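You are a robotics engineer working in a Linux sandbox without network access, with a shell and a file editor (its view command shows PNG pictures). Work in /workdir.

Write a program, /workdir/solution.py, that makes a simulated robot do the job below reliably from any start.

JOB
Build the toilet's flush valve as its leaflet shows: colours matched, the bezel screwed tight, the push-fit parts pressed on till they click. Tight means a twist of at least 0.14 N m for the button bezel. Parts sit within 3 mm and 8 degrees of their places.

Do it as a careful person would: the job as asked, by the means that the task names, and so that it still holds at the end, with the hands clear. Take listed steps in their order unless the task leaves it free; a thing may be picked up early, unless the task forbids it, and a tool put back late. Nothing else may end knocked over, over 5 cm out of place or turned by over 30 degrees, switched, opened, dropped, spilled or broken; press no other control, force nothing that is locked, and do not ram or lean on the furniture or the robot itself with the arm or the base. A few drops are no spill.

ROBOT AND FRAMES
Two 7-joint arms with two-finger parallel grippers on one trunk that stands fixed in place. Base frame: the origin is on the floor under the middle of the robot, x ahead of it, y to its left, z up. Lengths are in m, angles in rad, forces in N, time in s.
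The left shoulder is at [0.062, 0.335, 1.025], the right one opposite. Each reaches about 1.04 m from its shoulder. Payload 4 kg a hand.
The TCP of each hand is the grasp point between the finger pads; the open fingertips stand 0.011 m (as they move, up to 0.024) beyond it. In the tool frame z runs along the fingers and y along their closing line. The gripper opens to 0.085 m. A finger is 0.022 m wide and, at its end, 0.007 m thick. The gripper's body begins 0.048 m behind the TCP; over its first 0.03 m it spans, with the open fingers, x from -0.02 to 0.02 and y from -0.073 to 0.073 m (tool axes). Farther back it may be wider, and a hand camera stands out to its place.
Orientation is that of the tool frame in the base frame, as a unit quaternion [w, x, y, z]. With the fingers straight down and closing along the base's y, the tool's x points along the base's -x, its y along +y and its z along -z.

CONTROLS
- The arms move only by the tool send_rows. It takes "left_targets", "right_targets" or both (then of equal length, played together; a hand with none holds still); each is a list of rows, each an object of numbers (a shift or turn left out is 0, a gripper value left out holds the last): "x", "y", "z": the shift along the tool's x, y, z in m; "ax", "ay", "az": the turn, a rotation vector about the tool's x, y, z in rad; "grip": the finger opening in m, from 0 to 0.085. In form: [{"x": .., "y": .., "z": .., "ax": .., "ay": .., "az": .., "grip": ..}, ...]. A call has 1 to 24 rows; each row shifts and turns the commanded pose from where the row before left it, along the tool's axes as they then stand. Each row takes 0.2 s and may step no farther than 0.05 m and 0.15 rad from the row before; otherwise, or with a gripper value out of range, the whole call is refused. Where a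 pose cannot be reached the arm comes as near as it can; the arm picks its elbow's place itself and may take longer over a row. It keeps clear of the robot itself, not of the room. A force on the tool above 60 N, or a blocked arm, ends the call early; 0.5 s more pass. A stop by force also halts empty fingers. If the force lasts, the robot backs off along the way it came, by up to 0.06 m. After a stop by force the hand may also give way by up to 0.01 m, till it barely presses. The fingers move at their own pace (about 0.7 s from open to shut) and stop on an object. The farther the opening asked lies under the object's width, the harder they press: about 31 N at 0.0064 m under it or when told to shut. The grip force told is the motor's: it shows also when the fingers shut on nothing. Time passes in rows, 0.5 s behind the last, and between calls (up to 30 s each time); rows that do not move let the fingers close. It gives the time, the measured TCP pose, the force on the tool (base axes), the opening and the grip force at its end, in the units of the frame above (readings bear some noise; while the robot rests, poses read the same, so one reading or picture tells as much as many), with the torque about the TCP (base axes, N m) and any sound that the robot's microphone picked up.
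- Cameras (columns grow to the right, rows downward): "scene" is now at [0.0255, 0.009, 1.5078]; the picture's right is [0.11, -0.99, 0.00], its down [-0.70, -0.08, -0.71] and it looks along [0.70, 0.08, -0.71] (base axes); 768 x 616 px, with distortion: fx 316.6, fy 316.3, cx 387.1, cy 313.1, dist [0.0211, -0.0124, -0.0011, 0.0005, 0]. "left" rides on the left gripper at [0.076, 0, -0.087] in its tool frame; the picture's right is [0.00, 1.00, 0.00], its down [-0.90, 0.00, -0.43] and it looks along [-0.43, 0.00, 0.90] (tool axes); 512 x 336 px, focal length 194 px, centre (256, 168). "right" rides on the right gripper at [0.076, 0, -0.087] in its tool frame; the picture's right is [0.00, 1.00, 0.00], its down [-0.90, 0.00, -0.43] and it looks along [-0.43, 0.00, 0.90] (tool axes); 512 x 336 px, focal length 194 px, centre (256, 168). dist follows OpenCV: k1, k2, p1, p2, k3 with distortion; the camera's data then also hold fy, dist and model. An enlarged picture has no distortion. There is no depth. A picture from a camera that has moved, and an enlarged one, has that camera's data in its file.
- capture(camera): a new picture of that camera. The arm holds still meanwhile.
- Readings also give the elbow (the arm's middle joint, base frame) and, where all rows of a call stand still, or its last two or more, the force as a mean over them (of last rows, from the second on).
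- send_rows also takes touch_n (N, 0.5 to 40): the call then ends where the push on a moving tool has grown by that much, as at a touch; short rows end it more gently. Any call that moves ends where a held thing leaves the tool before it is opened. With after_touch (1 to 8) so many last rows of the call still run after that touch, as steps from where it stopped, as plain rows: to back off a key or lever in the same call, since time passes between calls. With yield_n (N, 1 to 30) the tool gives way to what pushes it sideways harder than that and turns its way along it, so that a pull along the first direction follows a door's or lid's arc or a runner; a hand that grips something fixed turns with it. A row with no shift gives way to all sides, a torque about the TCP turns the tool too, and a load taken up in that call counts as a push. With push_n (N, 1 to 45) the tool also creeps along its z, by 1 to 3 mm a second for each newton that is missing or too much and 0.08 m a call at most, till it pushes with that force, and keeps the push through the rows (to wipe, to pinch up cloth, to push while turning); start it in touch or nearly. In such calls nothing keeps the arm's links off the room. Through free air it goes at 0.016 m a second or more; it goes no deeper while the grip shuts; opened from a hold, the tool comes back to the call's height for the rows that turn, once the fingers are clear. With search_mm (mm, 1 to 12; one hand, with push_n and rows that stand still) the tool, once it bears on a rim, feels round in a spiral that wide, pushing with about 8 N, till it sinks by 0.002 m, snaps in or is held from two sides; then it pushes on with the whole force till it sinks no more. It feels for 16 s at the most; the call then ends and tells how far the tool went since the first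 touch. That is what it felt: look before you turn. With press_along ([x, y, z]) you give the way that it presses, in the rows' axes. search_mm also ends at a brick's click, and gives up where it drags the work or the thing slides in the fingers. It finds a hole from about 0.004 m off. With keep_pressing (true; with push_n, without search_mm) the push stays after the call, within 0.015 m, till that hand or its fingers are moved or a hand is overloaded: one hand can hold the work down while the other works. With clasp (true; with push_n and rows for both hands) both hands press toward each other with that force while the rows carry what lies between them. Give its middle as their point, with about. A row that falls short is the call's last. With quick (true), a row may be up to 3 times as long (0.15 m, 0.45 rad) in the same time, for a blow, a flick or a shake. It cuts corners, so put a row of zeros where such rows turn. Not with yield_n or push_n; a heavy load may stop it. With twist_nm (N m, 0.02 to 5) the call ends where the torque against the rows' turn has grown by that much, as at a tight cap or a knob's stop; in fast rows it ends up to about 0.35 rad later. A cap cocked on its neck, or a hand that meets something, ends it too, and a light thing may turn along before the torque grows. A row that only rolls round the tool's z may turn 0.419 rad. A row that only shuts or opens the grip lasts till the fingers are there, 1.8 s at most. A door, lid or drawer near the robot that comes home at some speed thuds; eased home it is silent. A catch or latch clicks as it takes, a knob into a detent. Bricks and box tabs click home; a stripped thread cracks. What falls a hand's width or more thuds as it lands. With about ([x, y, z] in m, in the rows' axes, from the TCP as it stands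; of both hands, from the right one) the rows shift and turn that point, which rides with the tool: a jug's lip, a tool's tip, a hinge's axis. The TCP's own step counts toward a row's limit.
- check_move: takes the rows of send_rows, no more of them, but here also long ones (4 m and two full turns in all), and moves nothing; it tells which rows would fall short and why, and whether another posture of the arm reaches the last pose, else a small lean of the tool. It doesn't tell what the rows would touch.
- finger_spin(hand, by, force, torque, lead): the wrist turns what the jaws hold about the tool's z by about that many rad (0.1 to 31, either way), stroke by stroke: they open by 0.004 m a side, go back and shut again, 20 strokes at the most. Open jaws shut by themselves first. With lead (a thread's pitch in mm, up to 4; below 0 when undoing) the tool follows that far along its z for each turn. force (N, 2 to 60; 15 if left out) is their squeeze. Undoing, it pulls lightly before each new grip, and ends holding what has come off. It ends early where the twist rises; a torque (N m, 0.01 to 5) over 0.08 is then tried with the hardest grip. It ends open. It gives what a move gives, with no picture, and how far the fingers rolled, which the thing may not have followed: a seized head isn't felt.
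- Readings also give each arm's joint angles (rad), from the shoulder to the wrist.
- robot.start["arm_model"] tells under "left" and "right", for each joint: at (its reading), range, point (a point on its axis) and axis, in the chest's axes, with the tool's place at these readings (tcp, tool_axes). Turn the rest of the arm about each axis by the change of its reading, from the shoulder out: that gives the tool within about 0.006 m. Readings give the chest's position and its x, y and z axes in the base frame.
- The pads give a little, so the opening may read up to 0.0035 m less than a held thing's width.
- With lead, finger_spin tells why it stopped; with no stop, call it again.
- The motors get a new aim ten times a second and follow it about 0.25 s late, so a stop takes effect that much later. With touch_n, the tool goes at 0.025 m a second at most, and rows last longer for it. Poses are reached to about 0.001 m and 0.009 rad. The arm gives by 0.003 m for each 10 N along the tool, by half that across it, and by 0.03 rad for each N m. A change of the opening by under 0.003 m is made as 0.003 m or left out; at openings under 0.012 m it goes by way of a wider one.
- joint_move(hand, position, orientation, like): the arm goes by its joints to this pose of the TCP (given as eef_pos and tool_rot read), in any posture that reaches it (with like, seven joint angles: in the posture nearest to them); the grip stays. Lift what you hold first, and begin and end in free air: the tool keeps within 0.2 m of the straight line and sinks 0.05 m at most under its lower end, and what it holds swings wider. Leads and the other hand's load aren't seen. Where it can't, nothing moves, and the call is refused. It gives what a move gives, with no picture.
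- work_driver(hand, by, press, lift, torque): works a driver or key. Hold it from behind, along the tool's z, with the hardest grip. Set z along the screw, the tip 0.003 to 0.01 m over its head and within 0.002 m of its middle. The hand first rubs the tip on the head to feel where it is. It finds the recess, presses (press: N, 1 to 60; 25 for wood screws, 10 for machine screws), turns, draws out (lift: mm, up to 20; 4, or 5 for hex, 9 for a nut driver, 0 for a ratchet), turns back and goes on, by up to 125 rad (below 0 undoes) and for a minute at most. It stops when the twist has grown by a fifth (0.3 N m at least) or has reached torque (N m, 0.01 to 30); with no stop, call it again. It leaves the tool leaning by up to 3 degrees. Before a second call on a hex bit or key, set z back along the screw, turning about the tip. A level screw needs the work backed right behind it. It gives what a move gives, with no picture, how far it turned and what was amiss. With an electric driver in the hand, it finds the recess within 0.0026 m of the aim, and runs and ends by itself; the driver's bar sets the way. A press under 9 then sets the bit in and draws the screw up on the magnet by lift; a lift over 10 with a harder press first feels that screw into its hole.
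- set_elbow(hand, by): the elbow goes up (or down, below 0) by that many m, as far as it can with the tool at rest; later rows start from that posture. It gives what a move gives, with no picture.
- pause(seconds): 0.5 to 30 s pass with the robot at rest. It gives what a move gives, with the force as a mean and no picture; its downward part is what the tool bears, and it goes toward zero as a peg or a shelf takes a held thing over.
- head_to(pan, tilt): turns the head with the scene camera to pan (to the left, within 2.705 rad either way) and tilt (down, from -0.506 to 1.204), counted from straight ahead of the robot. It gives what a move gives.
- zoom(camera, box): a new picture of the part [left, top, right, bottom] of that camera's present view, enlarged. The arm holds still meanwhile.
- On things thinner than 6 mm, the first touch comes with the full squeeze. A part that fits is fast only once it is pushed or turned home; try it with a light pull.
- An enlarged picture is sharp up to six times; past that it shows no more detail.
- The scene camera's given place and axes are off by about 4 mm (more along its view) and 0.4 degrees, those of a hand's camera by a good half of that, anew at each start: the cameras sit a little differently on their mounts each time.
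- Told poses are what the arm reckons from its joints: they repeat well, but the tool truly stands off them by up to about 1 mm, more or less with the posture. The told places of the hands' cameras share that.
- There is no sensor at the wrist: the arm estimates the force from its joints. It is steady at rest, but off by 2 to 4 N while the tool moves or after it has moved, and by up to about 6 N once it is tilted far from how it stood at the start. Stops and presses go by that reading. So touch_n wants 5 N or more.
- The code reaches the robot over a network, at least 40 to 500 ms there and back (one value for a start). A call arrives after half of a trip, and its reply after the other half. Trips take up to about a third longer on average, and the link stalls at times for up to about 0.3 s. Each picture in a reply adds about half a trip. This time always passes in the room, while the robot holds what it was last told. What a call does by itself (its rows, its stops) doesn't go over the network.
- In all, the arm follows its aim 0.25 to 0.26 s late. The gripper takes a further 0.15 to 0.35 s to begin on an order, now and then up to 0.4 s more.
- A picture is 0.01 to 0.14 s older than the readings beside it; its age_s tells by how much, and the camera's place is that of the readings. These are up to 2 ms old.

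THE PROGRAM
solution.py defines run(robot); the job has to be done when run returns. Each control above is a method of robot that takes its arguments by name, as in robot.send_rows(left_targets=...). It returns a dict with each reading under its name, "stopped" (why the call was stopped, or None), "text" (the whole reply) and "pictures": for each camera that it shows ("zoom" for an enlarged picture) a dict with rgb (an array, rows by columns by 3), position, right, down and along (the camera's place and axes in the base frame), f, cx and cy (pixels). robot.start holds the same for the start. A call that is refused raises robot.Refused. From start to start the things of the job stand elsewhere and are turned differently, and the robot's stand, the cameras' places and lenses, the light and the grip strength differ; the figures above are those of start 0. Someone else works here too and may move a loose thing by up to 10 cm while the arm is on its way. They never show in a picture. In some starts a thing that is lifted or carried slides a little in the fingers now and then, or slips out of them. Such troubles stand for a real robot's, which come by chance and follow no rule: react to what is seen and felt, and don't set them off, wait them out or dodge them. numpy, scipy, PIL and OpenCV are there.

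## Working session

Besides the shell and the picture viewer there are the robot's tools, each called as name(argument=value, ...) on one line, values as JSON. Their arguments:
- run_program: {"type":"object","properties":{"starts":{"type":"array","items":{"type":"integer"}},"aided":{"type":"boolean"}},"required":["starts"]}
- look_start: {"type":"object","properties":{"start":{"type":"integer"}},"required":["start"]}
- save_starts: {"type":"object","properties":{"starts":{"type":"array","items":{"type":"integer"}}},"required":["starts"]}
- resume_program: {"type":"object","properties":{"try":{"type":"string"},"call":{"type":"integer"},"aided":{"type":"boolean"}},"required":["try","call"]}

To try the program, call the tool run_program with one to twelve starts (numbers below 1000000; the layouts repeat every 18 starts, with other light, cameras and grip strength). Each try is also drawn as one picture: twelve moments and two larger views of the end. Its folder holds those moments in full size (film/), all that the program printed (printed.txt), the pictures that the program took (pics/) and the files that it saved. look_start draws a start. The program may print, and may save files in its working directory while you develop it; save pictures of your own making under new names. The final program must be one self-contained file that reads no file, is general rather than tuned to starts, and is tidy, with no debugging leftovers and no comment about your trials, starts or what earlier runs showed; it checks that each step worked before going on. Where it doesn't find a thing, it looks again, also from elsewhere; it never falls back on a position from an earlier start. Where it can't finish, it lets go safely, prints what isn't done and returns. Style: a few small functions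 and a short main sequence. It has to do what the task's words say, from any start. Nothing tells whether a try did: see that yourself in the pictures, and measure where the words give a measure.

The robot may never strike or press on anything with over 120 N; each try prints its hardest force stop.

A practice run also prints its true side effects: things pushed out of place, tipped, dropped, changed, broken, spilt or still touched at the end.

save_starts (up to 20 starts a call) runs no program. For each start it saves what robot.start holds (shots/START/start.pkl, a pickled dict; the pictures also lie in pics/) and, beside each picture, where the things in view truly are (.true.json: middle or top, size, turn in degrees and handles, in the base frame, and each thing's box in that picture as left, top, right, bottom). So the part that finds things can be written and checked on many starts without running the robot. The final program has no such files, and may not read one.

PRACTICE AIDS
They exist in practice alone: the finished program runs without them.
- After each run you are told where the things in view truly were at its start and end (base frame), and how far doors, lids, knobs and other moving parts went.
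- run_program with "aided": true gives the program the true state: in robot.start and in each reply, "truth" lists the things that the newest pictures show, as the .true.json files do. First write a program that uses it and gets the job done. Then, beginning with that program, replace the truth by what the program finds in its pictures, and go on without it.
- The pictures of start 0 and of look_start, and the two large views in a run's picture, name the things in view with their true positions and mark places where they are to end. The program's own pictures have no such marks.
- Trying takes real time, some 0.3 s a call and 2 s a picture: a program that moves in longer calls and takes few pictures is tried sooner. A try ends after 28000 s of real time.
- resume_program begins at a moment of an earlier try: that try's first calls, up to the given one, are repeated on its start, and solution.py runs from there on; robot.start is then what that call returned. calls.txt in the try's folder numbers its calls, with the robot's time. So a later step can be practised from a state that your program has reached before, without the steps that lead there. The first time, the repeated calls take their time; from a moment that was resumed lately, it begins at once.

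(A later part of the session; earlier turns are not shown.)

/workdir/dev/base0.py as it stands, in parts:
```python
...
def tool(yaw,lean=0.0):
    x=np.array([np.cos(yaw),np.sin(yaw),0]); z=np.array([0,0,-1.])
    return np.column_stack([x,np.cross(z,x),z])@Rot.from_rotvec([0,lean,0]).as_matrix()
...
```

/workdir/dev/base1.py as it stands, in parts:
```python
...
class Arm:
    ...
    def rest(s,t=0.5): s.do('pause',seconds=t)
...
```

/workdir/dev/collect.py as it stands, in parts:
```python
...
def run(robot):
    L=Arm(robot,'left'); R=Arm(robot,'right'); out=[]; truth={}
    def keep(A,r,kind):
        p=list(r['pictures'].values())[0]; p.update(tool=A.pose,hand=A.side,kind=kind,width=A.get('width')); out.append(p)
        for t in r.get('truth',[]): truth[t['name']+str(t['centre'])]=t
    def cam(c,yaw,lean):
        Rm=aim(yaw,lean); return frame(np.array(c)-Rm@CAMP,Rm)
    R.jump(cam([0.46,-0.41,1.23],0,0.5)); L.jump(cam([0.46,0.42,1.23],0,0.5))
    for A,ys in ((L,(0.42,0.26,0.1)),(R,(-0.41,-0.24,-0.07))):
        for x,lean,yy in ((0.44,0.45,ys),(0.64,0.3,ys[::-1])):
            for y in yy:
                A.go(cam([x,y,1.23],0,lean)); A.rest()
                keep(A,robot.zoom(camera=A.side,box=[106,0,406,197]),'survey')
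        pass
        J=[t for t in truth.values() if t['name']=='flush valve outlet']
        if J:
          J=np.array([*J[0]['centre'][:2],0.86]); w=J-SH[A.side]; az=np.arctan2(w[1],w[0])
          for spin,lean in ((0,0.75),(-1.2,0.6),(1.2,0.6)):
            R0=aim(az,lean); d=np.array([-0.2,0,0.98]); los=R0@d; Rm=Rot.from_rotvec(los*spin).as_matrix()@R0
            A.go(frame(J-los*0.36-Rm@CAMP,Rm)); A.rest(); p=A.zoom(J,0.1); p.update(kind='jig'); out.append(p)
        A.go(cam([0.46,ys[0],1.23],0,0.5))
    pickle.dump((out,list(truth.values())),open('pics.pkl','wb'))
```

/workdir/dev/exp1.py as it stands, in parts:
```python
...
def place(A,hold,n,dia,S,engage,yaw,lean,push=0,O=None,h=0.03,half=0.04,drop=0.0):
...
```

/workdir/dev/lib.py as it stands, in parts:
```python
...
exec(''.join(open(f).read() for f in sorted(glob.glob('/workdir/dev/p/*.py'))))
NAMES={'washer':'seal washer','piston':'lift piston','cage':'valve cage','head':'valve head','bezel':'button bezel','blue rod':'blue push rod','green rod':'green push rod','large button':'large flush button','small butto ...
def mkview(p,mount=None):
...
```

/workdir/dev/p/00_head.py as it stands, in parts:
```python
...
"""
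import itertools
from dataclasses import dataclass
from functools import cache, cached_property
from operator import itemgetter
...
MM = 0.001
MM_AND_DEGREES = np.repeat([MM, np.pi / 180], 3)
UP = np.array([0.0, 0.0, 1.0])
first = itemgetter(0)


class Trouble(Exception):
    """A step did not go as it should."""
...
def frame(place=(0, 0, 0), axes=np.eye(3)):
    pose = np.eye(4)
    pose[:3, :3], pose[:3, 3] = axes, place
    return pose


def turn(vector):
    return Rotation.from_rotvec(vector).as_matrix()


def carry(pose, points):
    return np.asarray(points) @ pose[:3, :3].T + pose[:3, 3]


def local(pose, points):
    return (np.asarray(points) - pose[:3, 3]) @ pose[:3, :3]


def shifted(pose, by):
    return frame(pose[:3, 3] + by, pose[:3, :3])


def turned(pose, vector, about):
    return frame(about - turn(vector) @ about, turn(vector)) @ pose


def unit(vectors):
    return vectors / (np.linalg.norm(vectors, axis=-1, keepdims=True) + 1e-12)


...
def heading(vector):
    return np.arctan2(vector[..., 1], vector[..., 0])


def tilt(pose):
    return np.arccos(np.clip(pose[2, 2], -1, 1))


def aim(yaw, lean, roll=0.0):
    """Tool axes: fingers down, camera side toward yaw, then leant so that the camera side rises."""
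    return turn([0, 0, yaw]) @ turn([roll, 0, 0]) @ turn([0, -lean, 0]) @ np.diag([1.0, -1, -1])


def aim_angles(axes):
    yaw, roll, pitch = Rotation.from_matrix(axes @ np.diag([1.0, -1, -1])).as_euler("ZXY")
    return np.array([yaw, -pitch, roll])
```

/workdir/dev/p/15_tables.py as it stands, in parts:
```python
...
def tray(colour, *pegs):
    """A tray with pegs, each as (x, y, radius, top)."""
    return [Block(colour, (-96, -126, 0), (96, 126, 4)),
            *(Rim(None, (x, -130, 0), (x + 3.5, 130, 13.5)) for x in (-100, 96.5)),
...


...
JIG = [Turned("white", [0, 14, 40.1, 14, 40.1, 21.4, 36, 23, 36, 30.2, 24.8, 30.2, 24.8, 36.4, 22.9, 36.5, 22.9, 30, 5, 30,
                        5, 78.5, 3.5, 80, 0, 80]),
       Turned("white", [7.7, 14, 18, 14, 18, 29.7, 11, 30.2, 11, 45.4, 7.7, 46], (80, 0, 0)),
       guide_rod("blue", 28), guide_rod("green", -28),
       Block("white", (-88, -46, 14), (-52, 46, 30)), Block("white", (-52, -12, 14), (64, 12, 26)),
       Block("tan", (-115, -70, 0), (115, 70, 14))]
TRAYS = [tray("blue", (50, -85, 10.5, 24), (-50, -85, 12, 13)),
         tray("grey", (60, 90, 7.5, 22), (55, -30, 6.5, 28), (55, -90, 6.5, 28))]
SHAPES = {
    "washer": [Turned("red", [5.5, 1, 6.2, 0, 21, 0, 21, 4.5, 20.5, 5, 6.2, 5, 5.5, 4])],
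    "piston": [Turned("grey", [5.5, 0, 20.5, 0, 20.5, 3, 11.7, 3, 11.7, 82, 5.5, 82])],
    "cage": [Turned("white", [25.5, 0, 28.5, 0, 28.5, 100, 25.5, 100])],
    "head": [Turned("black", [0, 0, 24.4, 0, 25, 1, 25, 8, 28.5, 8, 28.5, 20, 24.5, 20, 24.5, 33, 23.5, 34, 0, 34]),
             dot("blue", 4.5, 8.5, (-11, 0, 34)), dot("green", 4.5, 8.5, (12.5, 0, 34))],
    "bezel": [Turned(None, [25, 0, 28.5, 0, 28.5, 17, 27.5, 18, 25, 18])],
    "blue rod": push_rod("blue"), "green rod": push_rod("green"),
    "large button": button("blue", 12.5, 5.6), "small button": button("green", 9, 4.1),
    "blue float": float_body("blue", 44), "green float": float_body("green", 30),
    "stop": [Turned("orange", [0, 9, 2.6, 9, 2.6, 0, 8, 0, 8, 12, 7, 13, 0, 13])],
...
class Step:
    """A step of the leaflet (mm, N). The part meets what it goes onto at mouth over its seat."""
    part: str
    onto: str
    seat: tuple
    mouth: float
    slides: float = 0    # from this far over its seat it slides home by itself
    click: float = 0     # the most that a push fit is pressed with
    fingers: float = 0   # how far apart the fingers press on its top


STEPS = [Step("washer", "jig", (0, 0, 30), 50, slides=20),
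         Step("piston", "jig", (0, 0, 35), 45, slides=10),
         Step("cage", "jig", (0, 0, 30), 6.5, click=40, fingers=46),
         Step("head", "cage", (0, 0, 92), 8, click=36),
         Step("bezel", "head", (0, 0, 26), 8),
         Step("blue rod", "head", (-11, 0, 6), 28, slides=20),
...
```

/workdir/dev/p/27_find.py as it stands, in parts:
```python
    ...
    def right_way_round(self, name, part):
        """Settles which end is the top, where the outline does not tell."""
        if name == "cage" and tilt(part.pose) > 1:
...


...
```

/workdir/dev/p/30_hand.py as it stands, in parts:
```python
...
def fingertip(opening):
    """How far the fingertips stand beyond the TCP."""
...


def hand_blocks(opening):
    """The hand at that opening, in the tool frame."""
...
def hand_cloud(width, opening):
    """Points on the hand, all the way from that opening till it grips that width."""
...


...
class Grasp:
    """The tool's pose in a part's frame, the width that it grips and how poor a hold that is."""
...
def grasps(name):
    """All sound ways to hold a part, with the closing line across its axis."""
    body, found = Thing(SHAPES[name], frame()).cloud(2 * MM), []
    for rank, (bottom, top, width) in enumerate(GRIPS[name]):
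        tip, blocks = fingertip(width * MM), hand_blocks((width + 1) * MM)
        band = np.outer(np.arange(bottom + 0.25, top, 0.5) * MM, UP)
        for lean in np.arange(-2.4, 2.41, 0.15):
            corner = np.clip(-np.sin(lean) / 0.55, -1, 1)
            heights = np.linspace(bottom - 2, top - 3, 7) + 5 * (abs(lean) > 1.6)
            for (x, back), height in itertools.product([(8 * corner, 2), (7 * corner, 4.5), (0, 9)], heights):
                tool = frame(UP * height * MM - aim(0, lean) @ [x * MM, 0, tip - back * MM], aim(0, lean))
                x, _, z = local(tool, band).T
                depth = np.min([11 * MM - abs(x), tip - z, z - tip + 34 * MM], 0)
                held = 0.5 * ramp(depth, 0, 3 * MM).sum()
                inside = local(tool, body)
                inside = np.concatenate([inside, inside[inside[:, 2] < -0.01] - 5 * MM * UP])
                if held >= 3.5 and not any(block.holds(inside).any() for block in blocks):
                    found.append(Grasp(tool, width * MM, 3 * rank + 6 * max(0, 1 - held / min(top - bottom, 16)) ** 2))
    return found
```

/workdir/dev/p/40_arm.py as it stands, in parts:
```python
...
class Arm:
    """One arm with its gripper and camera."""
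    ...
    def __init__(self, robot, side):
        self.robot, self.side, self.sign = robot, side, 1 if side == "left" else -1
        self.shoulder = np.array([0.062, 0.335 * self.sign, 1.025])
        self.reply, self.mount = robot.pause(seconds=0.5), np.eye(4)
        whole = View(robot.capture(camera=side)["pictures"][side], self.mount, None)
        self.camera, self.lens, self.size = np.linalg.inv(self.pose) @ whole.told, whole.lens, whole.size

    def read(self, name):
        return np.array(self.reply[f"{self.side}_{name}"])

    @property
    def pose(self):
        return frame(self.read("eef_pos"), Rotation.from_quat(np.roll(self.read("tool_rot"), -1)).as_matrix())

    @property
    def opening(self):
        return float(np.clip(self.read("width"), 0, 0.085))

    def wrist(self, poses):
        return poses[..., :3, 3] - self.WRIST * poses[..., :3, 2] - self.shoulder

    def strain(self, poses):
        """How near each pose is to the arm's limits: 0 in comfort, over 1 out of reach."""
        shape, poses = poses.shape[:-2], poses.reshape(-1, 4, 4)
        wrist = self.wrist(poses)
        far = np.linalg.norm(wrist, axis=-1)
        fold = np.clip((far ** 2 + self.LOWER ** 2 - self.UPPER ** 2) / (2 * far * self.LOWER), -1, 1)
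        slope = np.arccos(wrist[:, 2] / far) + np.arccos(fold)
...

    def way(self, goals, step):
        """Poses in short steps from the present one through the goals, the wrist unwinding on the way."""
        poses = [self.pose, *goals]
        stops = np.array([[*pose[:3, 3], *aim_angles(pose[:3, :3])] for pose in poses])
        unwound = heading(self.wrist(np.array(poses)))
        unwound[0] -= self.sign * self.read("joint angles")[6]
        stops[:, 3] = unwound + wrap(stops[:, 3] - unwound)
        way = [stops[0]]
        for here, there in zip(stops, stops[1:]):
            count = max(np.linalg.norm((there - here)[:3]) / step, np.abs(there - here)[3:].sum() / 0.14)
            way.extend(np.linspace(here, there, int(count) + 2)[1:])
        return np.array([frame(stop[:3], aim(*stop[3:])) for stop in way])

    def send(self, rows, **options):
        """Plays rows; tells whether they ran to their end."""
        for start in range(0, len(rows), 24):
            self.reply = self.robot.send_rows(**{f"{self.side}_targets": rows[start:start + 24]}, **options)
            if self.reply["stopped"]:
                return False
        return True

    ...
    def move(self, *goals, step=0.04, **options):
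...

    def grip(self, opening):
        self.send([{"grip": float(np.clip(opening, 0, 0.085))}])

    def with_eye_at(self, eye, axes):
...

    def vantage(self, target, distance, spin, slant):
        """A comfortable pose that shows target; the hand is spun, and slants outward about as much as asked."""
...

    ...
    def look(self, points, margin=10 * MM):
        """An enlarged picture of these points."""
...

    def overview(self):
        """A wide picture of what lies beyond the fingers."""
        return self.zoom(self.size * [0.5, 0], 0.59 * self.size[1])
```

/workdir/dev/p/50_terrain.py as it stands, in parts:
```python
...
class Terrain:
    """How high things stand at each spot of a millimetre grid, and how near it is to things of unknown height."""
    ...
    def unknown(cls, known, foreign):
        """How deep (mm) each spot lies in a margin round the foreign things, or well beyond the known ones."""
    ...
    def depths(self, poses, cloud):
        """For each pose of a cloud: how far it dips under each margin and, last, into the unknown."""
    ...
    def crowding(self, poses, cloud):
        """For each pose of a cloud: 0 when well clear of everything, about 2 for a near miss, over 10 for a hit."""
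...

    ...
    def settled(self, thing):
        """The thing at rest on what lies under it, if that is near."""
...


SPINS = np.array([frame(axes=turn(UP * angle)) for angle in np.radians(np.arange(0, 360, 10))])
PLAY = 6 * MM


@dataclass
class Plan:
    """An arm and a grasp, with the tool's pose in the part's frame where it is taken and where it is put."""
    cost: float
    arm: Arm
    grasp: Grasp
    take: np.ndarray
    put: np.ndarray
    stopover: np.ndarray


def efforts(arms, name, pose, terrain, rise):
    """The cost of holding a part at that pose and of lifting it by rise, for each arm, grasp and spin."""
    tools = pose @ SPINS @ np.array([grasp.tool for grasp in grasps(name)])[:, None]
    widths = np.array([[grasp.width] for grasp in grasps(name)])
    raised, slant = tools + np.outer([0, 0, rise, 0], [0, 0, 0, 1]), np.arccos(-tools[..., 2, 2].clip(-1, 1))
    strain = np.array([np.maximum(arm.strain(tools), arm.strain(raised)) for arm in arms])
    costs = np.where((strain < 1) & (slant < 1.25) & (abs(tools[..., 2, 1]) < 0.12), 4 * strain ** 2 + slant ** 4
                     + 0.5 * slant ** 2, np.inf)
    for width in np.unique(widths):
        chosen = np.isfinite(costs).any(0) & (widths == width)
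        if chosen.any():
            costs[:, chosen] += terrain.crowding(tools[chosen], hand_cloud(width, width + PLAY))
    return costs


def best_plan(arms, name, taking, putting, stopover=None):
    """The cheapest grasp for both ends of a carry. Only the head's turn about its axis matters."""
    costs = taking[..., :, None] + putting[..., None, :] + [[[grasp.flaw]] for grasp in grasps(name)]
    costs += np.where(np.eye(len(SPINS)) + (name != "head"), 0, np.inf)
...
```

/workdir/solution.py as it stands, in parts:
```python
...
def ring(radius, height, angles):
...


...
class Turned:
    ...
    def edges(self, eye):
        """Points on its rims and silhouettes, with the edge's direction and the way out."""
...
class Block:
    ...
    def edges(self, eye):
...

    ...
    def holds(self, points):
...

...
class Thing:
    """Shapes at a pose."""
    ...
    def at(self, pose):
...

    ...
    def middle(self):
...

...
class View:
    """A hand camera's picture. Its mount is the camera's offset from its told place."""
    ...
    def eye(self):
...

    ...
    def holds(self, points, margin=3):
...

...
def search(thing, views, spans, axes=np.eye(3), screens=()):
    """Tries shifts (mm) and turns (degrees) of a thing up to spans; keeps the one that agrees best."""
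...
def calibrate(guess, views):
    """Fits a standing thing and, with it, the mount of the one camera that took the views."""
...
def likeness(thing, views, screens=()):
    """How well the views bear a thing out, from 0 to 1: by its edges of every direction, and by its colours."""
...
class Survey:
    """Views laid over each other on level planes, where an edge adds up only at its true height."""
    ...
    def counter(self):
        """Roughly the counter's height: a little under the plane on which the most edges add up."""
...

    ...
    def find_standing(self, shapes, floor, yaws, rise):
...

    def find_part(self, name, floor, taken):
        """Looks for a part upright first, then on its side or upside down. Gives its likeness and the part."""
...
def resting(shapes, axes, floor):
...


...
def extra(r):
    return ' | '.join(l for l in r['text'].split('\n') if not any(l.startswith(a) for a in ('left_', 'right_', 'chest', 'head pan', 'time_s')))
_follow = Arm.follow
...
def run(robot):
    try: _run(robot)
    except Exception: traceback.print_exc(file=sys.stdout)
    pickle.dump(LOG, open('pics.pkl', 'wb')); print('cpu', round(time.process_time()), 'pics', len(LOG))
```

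```bash
cd /workdir; python3 - <<'E'
p='dev/p/30_hand.py'; s=open(p).read()
s=s.replace('''            for (x, back), height in itertools.product([(8 * corner, 2), (7 * corner, 4.5), (0, 9)], heights):
''','''            on_pad = [(8 * corner, 2), (7 * corner, 4.5), (0, 9), (-7 * corner, 2.5)]
            for (x, back), height in itertools.product(on_pad, heights):
''')
open(p,'w').write(s)
p='dev/p/50_terrain.py'; s=open(p).read()
old=s[s.index("SPINS = "):]
new='''SPINS = np.array([frame(axes=turn(UP * angle)) for angle in np.radians(np.arange(0, 360, 10))])


@dataclass
class Plan:
    """An arm, a grasp, the tool's pose in the part's frame and, if it can't go straight to its seat, a stopover."""
    cost: float
    arm: Arm
    grasp: Grasp
    tool: np.ndarray
    stopover: np.ndarray


def efforts(arms, options, pose, terrain, rise):
    """The cost of holding a part at that pose and of lifting it by rise, for each arm, grasp and spin."""
    tools = pose @ SPINS @ np.array([grasp.tool for grasp in options])[:, None]
    widths, slant = np.array([[grasp.width] for grasp in options]), np.arccos(-tools[..., 2, 2].clip(-1, 1))
    strain = np.array([np.maximum(arm.strain(tools), arm.strain(raised(tools, rise))) for arm in arms])
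    sound = (strain < 1) & (slant < 1.3) & (abs(tools[..., 2, 1]) < 0.15)
    costs = np.where(sound, 4 * strain ** 2 + slant ** 4 + 0.5 * slant ** 2, np.inf)
    for width in np.unique(widths):
        chosen = sound.any(0) & (widths == width)
        costs[:, chosen] += terrain.crowding(tools[chosen], hand_cloud(width, width + PLAY))
    return costs + [[grasp.flaw / 2] for grasp in options]


def best_plan(arms, name, taking, putting, stopover=None):
    """The cheapest grasp for both ends of a carry. Only the head's turn about its axis matters."""
    costs = taking + (putting if name == "head" else putting.min(-1, keepdims=True))
    arm, grasp, spin = np.unravel_index(costs.argmin(), costs.shape)
    grasp = grasps(name)[grasp]
    return Plan(costs.min(), arms[arm], grasp, SPINS[spin] @ grasp.tool, stopover)
'''
s=s.replace(old,new); open(p,'w').write(s)
p='dev/p/00_head.py'; s=open(p).read()
s=s.replace('''def turned(pose''','''def raised(poses, by):
    return poses + np.multiply.outer(by, np.outer([0, 0, 1, 0], [0, 0, 0, 1]))


def turned(pose''').replace("UP = np.array([0.0, 0.0, 1.0])\n","UP = np.array([0.0, 0.0, 1.0])\nPLAY = 6 * MM  # how much wider than a part the fingers open\n")
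open(p,'w').write(s)

p='dev/p/40_arm.py'; s=open(p).read()
s=s.replace('''        self.reply, self.mount = robot.pause(seconds=0.5), np.eye(4)
''','''        self.reply, self.mount = robot.pause(seconds=0.5), np.eye(4)
        self.load, self.width, self.clicked = None, 0.0, False  # the held part in the tool's frame, and its width
''')
s=s.replace('''    def wrist(self, poses):''','''    @property
    def held(self):
        return self.load.at(self.pose @ self.load.pose)

    def cloud(self):
        """Points on the hand and its load, in the tool's frame."""
        load = [self.load.cloud(3 * MM)] if self.load else []
        return np.concatenate([hand_cloud(self.opening, self.opening), *load], dtype=np.float32)

    def wrist(self, poses):''')
s=s.replace('''    def way(self, goals, step):''','''    def in_reach(self, pose):
        """The pose, shifted level toward or from the shoulder as far as it takes to reach it."""
        wrist = self.wrist(pose)
        near, far = np.sqrt(np.maximum(np.array([0.35, 0.695]) ** 2 - wrist[2] ** 2, 0))
        wrist[2] = 0
        return shifted(pose, unit(wrist) * np.clip(np.linalg.norm(wrist), near, far) - wrist)

    def way(self, goals, step):''')
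s=s.replace('''            if self.reply["stopped"]:
''','''            self.clicked |= bool(re.search(r"heard:.*(snap|click)", self.reply["text"]))
            if self.reply["stopped"]:
''')
s=s.replace('''    def grip(self, opening):
        self.send([{"grip": float(np.clip(opening, 0, 0.085))}])
''','''    def go(self, *goals, step=0.04):
        if not self.move(*goals, step=step) or np.linalg.norm((self.pose - goals[-1])[:3, 3]) > 12 * MM:
            raise Trouble(f"the {self.side} arm did not get there: {self.reply['stopped'] or 'out of reach'}")

    def lower(self, goal, force=6.0):
        """Sinks gently to the goal or to a touch; gives how far over the goal it ends."""
        self.move(raised(goal, min(12 * MM, self.pose[2, 3] - goal[2, 3])), goal, step=3 * MM, touch_n=force)
        return self.pose[2, 3] - goal[2, 3]

    def press(self, force):
        """Pushes straight down with that force, and eases off again."""
        goal = raised(self.pose, -(force + 8) * MM)
        if self.move(goal, step=2 * MM, touch_n=force):
            self.move(raised(self.pose, self.pose[2, 3] - goal[2, 3]))

    def feel(self):
        """Feels round for the mouth of what the load bears on, and eases off again."""
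        self.send([{}] * 4, push_n=10, search_mm=3, press_along=(-self.pose[2, :3]).tolist())
        self.move(raised(self.pose, 8 * MM))

    def grip(self, opening):
        self.send([{"grip": float(np.clip(opening, 0, 0.085))}])

    def close_on(self, part, width):
        self.grip(width - 8 * MM)
        self.load, self.width = part.at(np.linalg.inv(self.pose) @ part.pose), width
        self.check_grip()

    def check_grip(self):
        if not -4.5 * MM < self.opening - self.width < 3 * MM:
            self.load = None
            raise Trouble("the fingers do not hold it")

    def let_go(self):
        self.grip(self.width + PLAY)
        self.load = None
''')
s=s.replace('''    def overview(self):''','''    def see_load(self, view, slack):
        """Measures how the load sits between the pads."""
        axis, across = self.held.pose[:3, 2], self.pose[:3, 1]
        axes = np.transpose([unit(np.cross(across, axis)), across, axis])
        keyed = len(self.load.shapes) > 2
        held = locate(self.held, [view], np.array([4, 1, 6, 1, 10, 8 * keyed]) * slack, axes)
        self.load = held.at(np.linalg.inv(self.pose) @ held.pose)
        return likeness(held, [view])

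    def overview(self):''')
open(p,'w').write(s)
p='dev/p/00_head.py'; s=open(p).read()
s=s.replace("import itertools\n","import itertools\nimport re\n"); open(p,'w').write(s)
E
cat > dev/p/60_bench.py <<'E'


# ----------------------------------------------------------------------------------- the bench

class Bench:
    """The arms and all that stands on the counter, as last seen."""

    def __init__(self, robot):
        self.arms = [Arm(robot, side) for side in ("left", "right")]
        self.todo, self.built, self.loose, self.trays = list(STEPS), {}, {}, []
        self.floor = self.unknown = None

    def things(self, *without):
        return [thing for thing in (*self.built.values(), *self.loose.values())
                if not any(thing is other for other in without)]

    def terrain(self, *without):
        return Terrain(self.floor, self.unknown, self.trays + self.things(*without))

    def seat(self, step):
        """The step's part at its place."""
        onto, jig = self.built[step.onto].pose, self.built["jig"].pose
        return Thing(SHAPES[step.part], frame(carry(onto, np.array(step.seat) * MM), jig[:3, :3]))

    def move_jig(self, jig):
        """Takes note of the jig's new place; what is built on it goes along."""
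        change = jig.pose @ np.linalg.inv(self.built["jig"].pose)
        self.built = {name: thing.at(change @ thing.pose) for name, thing in self.built.items()}

    def sweep(self):
        """Wide pictures of the whole counter. The hands stay high and end at rest."""
        views, rows = [], itertools.cycle([(0.42, 0.45), (0.56, 0.3), (0.67, 0.35)])
        for arm in self.arms:
            arm.grip(0.085)
            for y, (x, lean) in zip(np.arange(0.03, 0.52, 0.06), rows):
                arm.go(arm.with_eye_at([x, y * arm.sign, 1.27], aim(0, lean)))
                views.append(arm.overview())
            arm.go(arm.rest)
            next(rows)
        return views

    def get_acquainted(self):
        """Finds the jig, calibrates both hand cameras on it and takes stock."""
        for arm in self.arms:
            arm.go(raised(arm.pose, max(1.17 - arm.pose[2, 3], 0)))
        for arm in self.arms[::-1]:
            arm.go(arm.with_eye_at([0.44, 0.33 * arm.sign, 1.28], aim(0, 0.5)))
        views, fits = self.sweep(), []
        survey = Survey(views)
        jig = survey.find_standing(JIG, survey.counter(), range(0, 360, 3), 6)
        for arm in self.arms:
            own = [view for view in views if view.mount is arm.mount and view.holds(jig.cloud()).mean() > 0.7]
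            for spin, slant in (-1.3, 0.55), (0, 0.9), (1.3, 0.55):
                arm.go(arm.vantage(jig.middle, 0.35, spin, slant))
                own.append(arm.look(jig.cloud()[jig.cloud()[:, 2] > jig.pose[2, 3] + 22 * MM]))
            arm.go(arm.rest)
            fits.append(calibrate(jig, own).pose)
        self.built["jig"] = jig.at(frame(np.mean(fits, 0)[:3, 3], turn(UP * heading(np.mean(fits, 0)[:3, 0]))))
        self.floor = self.built["jig"].pose[2, 3]
        self.take_stock(views)

    def take_stock(self, views):
        """Finds the trays and the loose parts in the views, and where foreign things stand."""
        survey, self.loose = Survey(views, self.built.values()), {}
        self.trays = [survey.find_standing(shapes, self.floor, range(-90, 90, 3), 0) for shapes in TRAYS]
        for step in sorted(self.todo, key=lambda step: -len(Thing(SHAPES[step.part], frame()).cloud())):
            likely, part = survey.find_part(step.part, self.floor, self.things())
            if likely > 0.25:
                self.loose[step] = survey.right_way_round(step.part, part)
        known, standing = self.trays + self.things(), [*self.trays, self.built["jig"]]
        foreign = Survey(views, known).foreign(standing, self.floor)
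        foreign = foreign[foreign[:, 0] > min(tray.cloud()[:, 0].min() for tray in self.trays)]
        self.unknown = Terrain.unknown(np.concatenate([thing.cloud() for thing in known]), foreign)
        bare = Terrain(self.floor, self.unknown, standing)
        self.loose = {step: bare.settled(part) for step, part in self.loose.items()}

    def plan(self, step):
        """The best way to carry a step's part to its seat, or first to a spot from where that is easier."""
        name, part, terrain = step.part, self.loose[step], self.terrain(self.loose[step])
        seat = raised(self.seat(step).pose, step.slides * MM)
        putting = efforts(self.arms, grasps(name), seat, terrain, (step.mouth - step.slides + 30) * MM)
        taking = efforts(self.arms, grasps(name), part.pose, terrain, 0.06)
        direct = best_plan(self.arms, name, taking, putting)
        plans = [(direct.cost, direct)]
        for stopover in self.stopovers(name, part, terrain) if direct.cost > 10 else ():
            there = efforts(self.arms, grasps(name), stopover, terrain, 0.06)
            plan = best_plan(self.arms, name, taking, there, stopover)
            plans.append((plan.cost + best_plan(self.arms, name, there, putting).cost / 2 + 2, plan))
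        cost, plan = min(plans, key=first)
        if not np.isfinite(cost):
            raise Trouble("it is out of reach")
        return plan

    def stopovers(self, name, part, terrain):
        """Poses in which a part may be set down in a tray: standing if it has a foot, lying if it does not stand."""
        yaws = [turn(UP * yaw) for yaw in np.radians(np.arange(0, 360, 45))]
        standing = yaws if name == "head" else [] if "rod" in name else yaws[:1]
        lying = [] if standing and tilt(part.pose) < 0.5 else [yaw @ turn([0, np.pi / 2, 0]) for yaw in yaws]
        spots = itertools.chain(*map(terrain.roomy_spots, self.trays))
        return [shifted(resting(SHAPES[name], axes, 0).pose, spot) for spot in spots for axes in standing + lying]

    def travel(self, arm, goal):
        """Goes to a pose by the lowest way that leads over everything, the other hand being at rest."""
        for other in self.arms:
            if other is not arm and np.linalg.norm((other.pose - other.rest)[:3, 3]) > 0.02:
                self.cross(other, other.rest)
        self.cross(arm, goal)
        if arm.load:
            arm.check_grip()

    def cross(self, arm, goal):
        terrain, cloud, routes = self.terrain(), arm.cloud(), []
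        for rise in np.arange(0, 0.3, 0.02):
            height = max(arm.pose[2, 3], goal[2, 3]) + rise
            up, down = ([arm.in_reach(raised(pose, share * (height - pose[2, 3]))) for share in (0.4, 0.7, 1)]
                        for pose in (arm.pose, goal))
            stops = [*up, *down[::-1], goal]
            way = arm.way(stops, 0.01)
            level = raised(way[way[:, 2, 3] > height - 1e-4], -15 * MM)
            routes.append((terrain.crowding(way, cloud).max() + terrain.crowding(level, cloud).max()
                           + 4 * arm.strain(way).max() ** 2 + 8 * rise, stops))
        arm.go(*min(routes, key=first)[1])
E
cat > dev/p/70_steps.py <<'E'


# ----------------------------------------------------------------------------------- the steps

def clear_over(terrain, poses, cloud, least):
    """The poses, raised till the cloud is well over everything, and by least at least."""
    return raised(poses, np.maximum(terrain.depths(poses, cloud)[:, 3] + 8 * MM, least))


def look_over(bench, step, plan, gap):
    """Hovers over a loose part and measures where it is."""
    arm, part = plan.arm, bench.loose[step]
    cloud = hand_cloud(plan.grasp.width, plan.grasp.width + PLAY)
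    bench.travel(arm, arm.in_reach(raised(clear_over(bench.terrain(), (part.pose @ plan.tool)[None], cloud, 0)[0], gap)))
    arm.grip(plan.grasp.width + PLAY)
    view, screens = arm.look(part.cloud(), 14 * MM), bench.things(part)
    lean = 4 if tilt(part.pose) < 0.1 else 10
    found = locate(part, [view], [7, 7, 2, lean, lean, 10 * (step.part == "head")], part.pose[:3, :3], screens)
    if likeness(found, [view], screens) < 0.3:
        raise Trouble("it is not where it was seen")
    bench.loose[step] = found


def take(bench, step):
    """Takes up a step's part. Gives the plan by which it is held."""
    for gap in 0.05, 0:
        plan = bench.plan(step)
        look_over(bench, step, plan, gap)
    arm, part = plan.arm, bench.loose[step]
    goal = part.pose @ plan.tool
    arm.go(raised(goal, arm.pose[2, 3] - goal[2, 3] - 3 * MM))
    if arm.lower(goal) > 2.5 * MM:
        arm.go(raised(arm.pose, 0.04))
        raise Trouble("something is in the fingers' way")
    try:
        arm.close_on(part, plan.grasp.width)
    except Trouble:
        arm.let_go()
        raise
    finally:
        del bench.loose[step]
        arm.go(raised(arm.pose, 0.035), step=0.01)
    return plan


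def best_pose(bench, arm, step, pose, rise):
    """The pose, spun about the part's axis, in which the load is best put there."""
    hold = np.linalg.inv(arm.load.pose)
    costs = efforts([arm], [Grasp(hold, arm.width, 0)], pose, bench.terrain(), rise)[0, 0]
    costs += 0.1 * Rotation.from_matrix((np.linalg.inv(arm.pose) @ pose @ SPINS @ hold)[:, :3, :3]).magnitude()
    spin = 0 if step.part == "head" else costs.argmin()
    if not np.isfinite(costs[spin]):
        raise Trouble("it sits badly in the fingers")
    return SPINS[spin]


def viewpoint(bench, arm, tool, target, least):
    """A pose over and beside the tool's from which the camera sees most of the target past the hand's load."""
    aside = np.arange(-0.06, 0.061, 0.015)
    poses = np.array([shifted(tool, way) for way in np.outer(aside, unit(np.cross(tool[:3, 1], UP)))])
    poses = [arm.in_reach(pose) for pose in clear_over(bench.terrain(), poses, arm.cloud(), least)]
    seen = []
    for pose in poses:
        screens = [Thing(hand_blocks(arm.opening), pose), *bench.things(target[0])]
        screens += [arm.load.at(pose @ arm.load.pose)] if arm.load else []
        points, _ = target[0].edges((pose @ arm.camera)[:3, 3], screens)
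        seen.append(np.sum(np.exp(-np.linalg.norm(points - target[1], axis=1) / 0.015)))
    far = np.linalg.norm(np.array(poses)[:, :3, 3] - tool[:3, 3], axis=1)
    return poses[np.argmax(np.log(np.array(seen) + 0.1) - far / 0.08)]


def line_up(bench, arm, step):
    """Measures the load and what it goes onto in the same pictures. Gives the tool's pose with the part seated."""
    def seated():
        return bench.seat(step).pose @ spin @ np.linalg.inv(arm.load.pose)

    def spun():
        return best_pose(bench, arm, step, raised(bench.seat(step).pose, step.slides * MM),
                         (step.mouth - step.slides + 15) * MM)

    spin, jig = spun(), bench.built["jig"]
    top = max(thing.cloud()[:, 2].max() for thing in bench.built.values())
    lowest = carry(seated(), arm.cloud())[:, 2].min()
    bench.travel(arm, viewpoint(bench, arm, seated(), (jig, jig.middle), top - lowest + 0.02))
    view = arm.look(np.concatenate([arm.held.cloud(), jig.cloud()[jig.cloud()[:, 2] > bench.floor + 22 * MM]]))
    if arm.see_load(view, 1.5) < 0.25:
        raise Trouble("it does not show between the fingers")
    screens = [arm.held, *bench.things(jig)]
    jig = locate(jig, [view], [10, 10, 0, 0, 0, 5], screens=screens)
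    if likeness(jig, [view], screens) < 0.2:
        raise Trouble("the jig is not where it was seen")
    bench.move_jig(jig)
    spin = spun()
    for _ in range(3):
        onto, mouth = bench.built[step.onto], bench.seat(step).pose[:3, 3] + UP * step.mouth * MM
        bench.travel(arm, viewpoint(bench, arm, seated(), (onto, mouth), (step.mouth + 10) * MM))
        reach = np.linalg.norm(arm.load.cloud()[:, :2] - arm.load.middle[:2], axis=1).max()
        near = onto.cloud()[np.linalg.norm(onto.cloud() - mouth, axis=1) < max(arm.width * 0.7, 0.02)]
        view = arm.look(np.concatenate([arm.held.cloud(), near]), 6 * MM)
        arm.see_load(view, 0.6)
        keyed = step.onto == "head"
        bench.built[step.onto] = locate(onto, [view], [3, 3, 0.5, 0, 0, 10 * keyed],
                                        screens=[arm.held, *bench.things(onto)])
        if tilt(arm.held.pose) < 0.05:
            break
    return seated()


def slide_on(bench, arm, step, seated):
    """Lowers the load into or over the mouth, trying round it where it does not enter."""
    dip = bench.terrain().depths(seated[None], hand_cloud(arm.width, arm.width + PLAY))[0, 2]
    goal = raised(seated, np.clip(dip + 2 * MM, MM, step.slides * MM) if step.slides else -2 * MM)
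    bench.travel(arm, raised(seated, (step.mouth + 10) * MM))
    for miss in [np.zeros(3), *ring(1.2 * MM, 0, np.arange(6) * np.pi / 3)] if step.slides else [np.zeros(3)]:
        for rise in 7, 4.5, 2:
            arm.go(raised(shifted(seated, miss), (step.mouth + rise) * MM))
        arm.lower(shifted(goal, miss))
        if arm.pose[2, 3] - seated[2, 3] > (step.mouth - 3) * MM and not step.slides:
            arm.feel()
            arm.lower(frame([*arm.pose[:2, 3], goal[2, 3]], goal[:3, :3]))
        arm.check_grip()
        if arm.pose[2, 3] - seated[2, 3] < (step.mouth - 3) * MM:
            return
    arm.go(raised(arm.pose, 0.015))
    raise Trouble("it does not enter")


def withdraw(bench, arm):
    """Raises the open hand straight up, till it is over what it held."""
    arm.go(clear_over(bench.terrain(), arm.pose[None], arm.cloud(), 0.02)[0], step=0.015)


def press_on_top(bench, step, part):
    """Presses a part home with the fingertips on its top."""
    tip, top = fingertip(step.fingers * MM), local(part.pose, part.cloud(2 * MM))[:, 2].max()
    leans = np.arange(-0.9, 0.91, 0.1)
    options = [Grasp(frame(UP * (top + 5 * MM) - aim(0, lean) @ [-11 * MM * np.clip(lean / 0.1, -1, 1), 0, tip],
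                           aim(0, lean)), step.fingers * MM, 2 * abs(lean)) for lean in leans]
    costs = efforts(bench.arms, options, part.pose, bench.terrain(part), 0.02)
    arm, grasp, spin = np.unravel_index(costs.argmin(), costs.shape)
    arm, goal = bench.arms[arm], part.pose @ SPINS[spin] @ options[grasp].tool
    bench.travel(arm, clear_over(bench.terrain(), goal[None], arm.cloud(), 0.02)[0])
    arm.grip(step.fingers * MM)
    arm.go(raised(goal, 8 * MM))
    arm.lower(raised(goal, -8 * MM))
    arm.clicked = False
    for force in 0.7 * step.click, step.click:
        if not arm.clicked:
            arm.press(force)
    withdraw(bench, arm)
    return arm


def put(bench, arm, step):
    """Puts the load on its seat and presses it home."""
    arm.clicked = False
    slide_on(bench, arm, step, line_up(bench, arm, step))
    if step.click and not arm.clicked:
        arm.press(min(step.click, 14))
    arm.let_go()
    bench.built[step.name] = part = bench.seat(step)
    withdraw(bench, arm)
    if step.click and not arm.clicked:
        arm = press_on_top(bench, step, part)
        if not arm.clicked:
            raise Trouble("it does not click")
    view = arm.look(part.cloud())
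    found = locate(part, [view], [2, 2, 1, 0, 0, 12 * (step.part == "head")], screens=bench.things(part))
    if likeness(found, [view], bench.things(part)) < 0.2:
        raise Trouble("it is not at its seat")
    bench.built[step.name] = found


def set_down(bench, arm, step, stopover):
    """Leaves the load in a tray."""
    goal = stopover @ best_pose(bench, arm, step, stopover, 0.03) @ np.linalg.inv(arm.load.pose)
    bench.travel(arm, clear_over(bench.terrain(), goal[None], arm.cloud(), 0.02)[0])
    arm.lower(goal)
    bench.loose[step] = arm.load.at(stopover)
    arm.let_go()
    withdraw(bench, arm)


def screw(bench):
    """Turns the bezel clockwise, stroke by stroke, till it is tight."""
    bezel = bench.built["bezel"]
    tight = raised(bezel.pose, -6 * MM)
    costs = efforts(bench.arms, grasps("bezel"), tight, bench.terrain(bezel), 0.04)
    costs = np.max([np.roll(costs, shift, -1) for shift in range(9)], 0)
    arm, grasp, spin = np.unravel_index(costs.argmin(), costs.shape)
    arm, grasp = bench.arms[arm], grasps("bezel")[grasp]
    stroke = np.array([tight @ SPINS[spin - k] @ grasp.tool for k in range(9)])
    bench.travel(arm, raised(stroke[0], 0.035))
    arm.grip(grasp.width + PLAY)
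    arm.lower(stroke[0])
    for count in range(24):
        arm.close_on(bezel, grasp.width)
        ran = arm.move(*raised(stroke[1:], -np.linspace(1, 2, 8) * MM), twist_nm=0.3)
        arm.let_go()
        if not ran:
            break
        arm.go(*stroke[7::-1])
    bench.built["bezel"] = bezel.at(tight)
    withdraw(bench, arm)


def do(bench, step):
    for _ in range(3):
        plan = take(bench, step)
        if plan.stopover is None:
            put(bench, plan.arm, step)
            if step.part == "bezel":
                screw(bench)
            return
        set_down(bench, plan.arm, step, plan.stopover)


def run(robot):
    bench = Bench(robot)
    bench.get_acquainted()
    while bench.todo:
        do(bench, bench.todo[0])
        bench.todo.pop(0)
    for arm in bench.arms:
        bench.cross(arm, arm.rest)
E
python3 - <<'E'
p='/workdir/dev/p/40_arm.py'; s=open(p).read()
s=s.replace('''whole.lens, whole.size
''','''whole.lens, whole.size
        self.rest = self.with_eye_at([0.36, 0.42 * self.sign, 1.28], aim(0, 0.5))
''')
open(p,'w').write(s)
p='/workdir/dev/p/15_tables.py'; s=open(p).read()
s=s.replace('''    fingers: float = 0   # how far apart the fingers press on its top
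''','''    fingers: float = 0   # how far apart the fingers press on its top

    @property
    def name(self):
        return self.part if self.part != "stop" else f"stop of the {'blue' if self.seat[1] > 0 else 'green'} float"
''')
open(p,'w').write(s)
E
cat > dev/debug.py <<'E'


import pickle, time, sys, traceback
LOG = []; TAG = ['']; TRUTH = {}; B = [None]; OUT = open('log.txt', 'w')
NAMES={'washer':'seal washer','piston':'lift piston','cage':'valve cage','head':'valve head','bezel':'button bezel','blue rod':'blue push rod','green rod':'green push rod','large button':'large flush button','small button':'small flush button','blue float':'blue float','green float':'green float','stop':'float stop','tube':'overflow tube','funnel':'overflow funnel'}
np.set_printoptions(suppress=True, linewidth=200)
def say(*a): print(*a, file=OUT, flush=True)
def caller(depth=2):
    f = sys._getframe(depth); names = []
    while f and len(names) < 4:
        if f.f_code.co_name not in ('send', '_send', 'follow', '_follow', 'move', 'go', '<genexpr>', '<listcomp>', '<lambda>', 'w', 'zoom', 'look'): names.append(f.f_code.co_name)
        f = f.f_back
    return names
_View = View.__init__
def _init(self, picture, mount, hand):
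    _View(self, picture, mount, hand)
    if hand is None: return
    f = sys._getframe(1); arm = f.f_locals['self']
    self.index = len(LOG); self.truth = f.f_locals['picture'].get('truth')
    d = dict(picture, tool=hand.pose, hand=arm.side, width=arm.opening, kind=caller(), truth=self.truth, mount=mount.copy(), tag=TAG[0], time=arm.reply['time_s'], fits=[])
    d['rgb'] = cv2.imencode('.jpg', picture['rgb'], [1, 97])[1] if len(LOG) >= 24 else picture['rgb']
    LOG.append(d)
View.__init__ = _init
def extra(r):
    return ' | '.join(l for l in r['text'].split('\n') if l and not any(l.startswith(a) for a in ('left_', 'right_', 'chest', 'head pan', 'time_s')))
def kind(thing): return next((k for k, v in SHAPES.items() if v is thing.shapes), 'jig' if thing.shapes is JIG else '?')
def versus(thing, truth):
    k = kind(thing); ts = [t for t in truth or [] if t['name'] == NAMES.get(k, 'flush valve outlet')]
    if not ts: return ''
    h = local(thing.pose, thing.cloud(MM))[:, 2].max(); c = carry(thing.pose, [0, 0, h / 2]); t = min(ts, key=lambda t: np.linalg.norm(c - t['centre']))
    return f"err{((c - t['centre']) * 1e3).round(1)} tilt {np.degrees(tilt(thing.pose)):.1f}/{t['tilt']}" + (f" yaw {np.degrees(heading(thing.pose[:3, 0])):.1f}/{t['yaw']}" if k in ('head', 'jig') else '')
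_locate = locate
def locate(guess, views, spans, axes=np.eye(3), screens=()):
    r = _locate(guess, views, spans, axes, screens)
    if caller()[0] != 'find':
        l = likeness(r, views, screens); v = views[-1]
        LOG[v.index]['fits'].append((kind(r), guess.pose, r.pose, [(kind(s), s.pose) for s in screens]))
        say(f"    pic{v.index} {caller()[0]} {kind(r)} like {l:.2f} moved {((r.middle - guess.middle) * 1e3).round(1)} {versus(r, v.truth)}")
    return r
_send = Arm.send
def send(self, rows, **k):
    ok = _send(self, rows, **k); N[0] += 1; c = caller(); t = extra(self.reply)
    if k or not ok or 'heard' in t or c[0] == 'grip':
        say(f"    [{CALLS[0]}] t{self.reply['time_s']:.0f} {'<'.join(c[:2])} {k if k and 'press_along' not in k else ''} z{(self.pose[2, 3] - (B[0].floor or 0)) * 1e3:.1f} w{self.opening * 1e3:.1f} f{self.read('ft_force').round(1)} tq{self.read('wrist_torque')[2]:.2f} {t[:260]}")
    return ok
Arm.send = send; N = [0]; CALLS = [0]
_follow = Arm.follow
def follow(self, poses, **k):
    ok = _follow(self, poses, **k); e = (self.pose - poses[-1])[:3, 3] * 1e3
    if ok and np.linalg.norm(e) > 4 and not k: say('    SHORT', caller()[:2], self.side, e.round(1), self.strain(poses).max().round(2), self.read('joint angles'), extra(self.reply)[:300])
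    return ok
Arm.follow = follow
_plan = Bench.plan
def plan(self, step):
    p = _plan(self, step); say(f"  plan {p.cost:.1f} {p.arm.side} aim{aim_angles((self.loose[step].pose @ p.tool)[:3, :3]).round(2)} flaw {p.grasp.flaw:.1f} w{p.grasp.width} {'RELAY' if p.stopover is not None else ''}"); return p
Bench.plan = plan
_slide = slide_on
def slide_on(bench, arm, step, seated):
    say(f"  slide_on seated z{(seated[2, 3] - bench.floor) * 1e3:.1f} aim{aim_angles(seated[:3, :3]).round(2)} mouth {step.mouth}"); _slide(bench, arm, step, seated)
    say(f"  in: off {((arm.pose - seated)[:3, 3] * 1e3).round(1)}")
_do = do
def do(bench, step):
    TAG[0] = step.name; B[0] = bench; say(f"== {step.name} call {CALLS[0]} cpu {time.process_time():.0f}"); dump(bench); _do(bench, step)
def dump(b):
    STATES[CALLS[0]] = dict(todo=[STEPS.index(s) for s in b.todo], built={k: (kind(t), t.pose) for k, t in b.built.items()}, loose={STEPS.index(s): t.pose for s, t in b.loose.items()},
        trays=[t.pose for t in b.trays], floor=b.floor, mounts=[a.mount.copy() for a in b.arms])
    STATES['unknown'] = np.uint8(np.minimum(b.unknown * 4, 255))
STATES = {}
_Bench = Bench.__init__
def _binit(self, robot): B[0] = self; self.floor = None; _Bench(self, robot)
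Bench.__init__ = _binit
class Counting:
    def __init__(self, robot): self.r = robot
    def __getattr__(self, n):
        a = getattr(self.r, n)
        if n in ('start', 'Refused'): return a
        def w(**k): CALLS[0] += 1; return a(**k)
        return w
_run = run
def run(robot):
    try: _run(Counting(robot))
    except Exception: traceback.print_exc(file=OUT); print(traceback.format_exc()[-300:])
    OUT.flush(); pickle.dump(LOG, open('pics.pkl', 'wb')); pickle.dump(STATES, open('states.pkl', 'wb')); print('cpu', round(time.process_time()), 'pics', len(LOG), 'last', TAG[0])
E
cat dev/p/*.py dev/debug.py > solution.py; python3 -c "import ast;ast.parse(open('solution.py').read())"; python3 -m pyflakes solution.py 2>/dev/null | head
```

```text
(no output)
```

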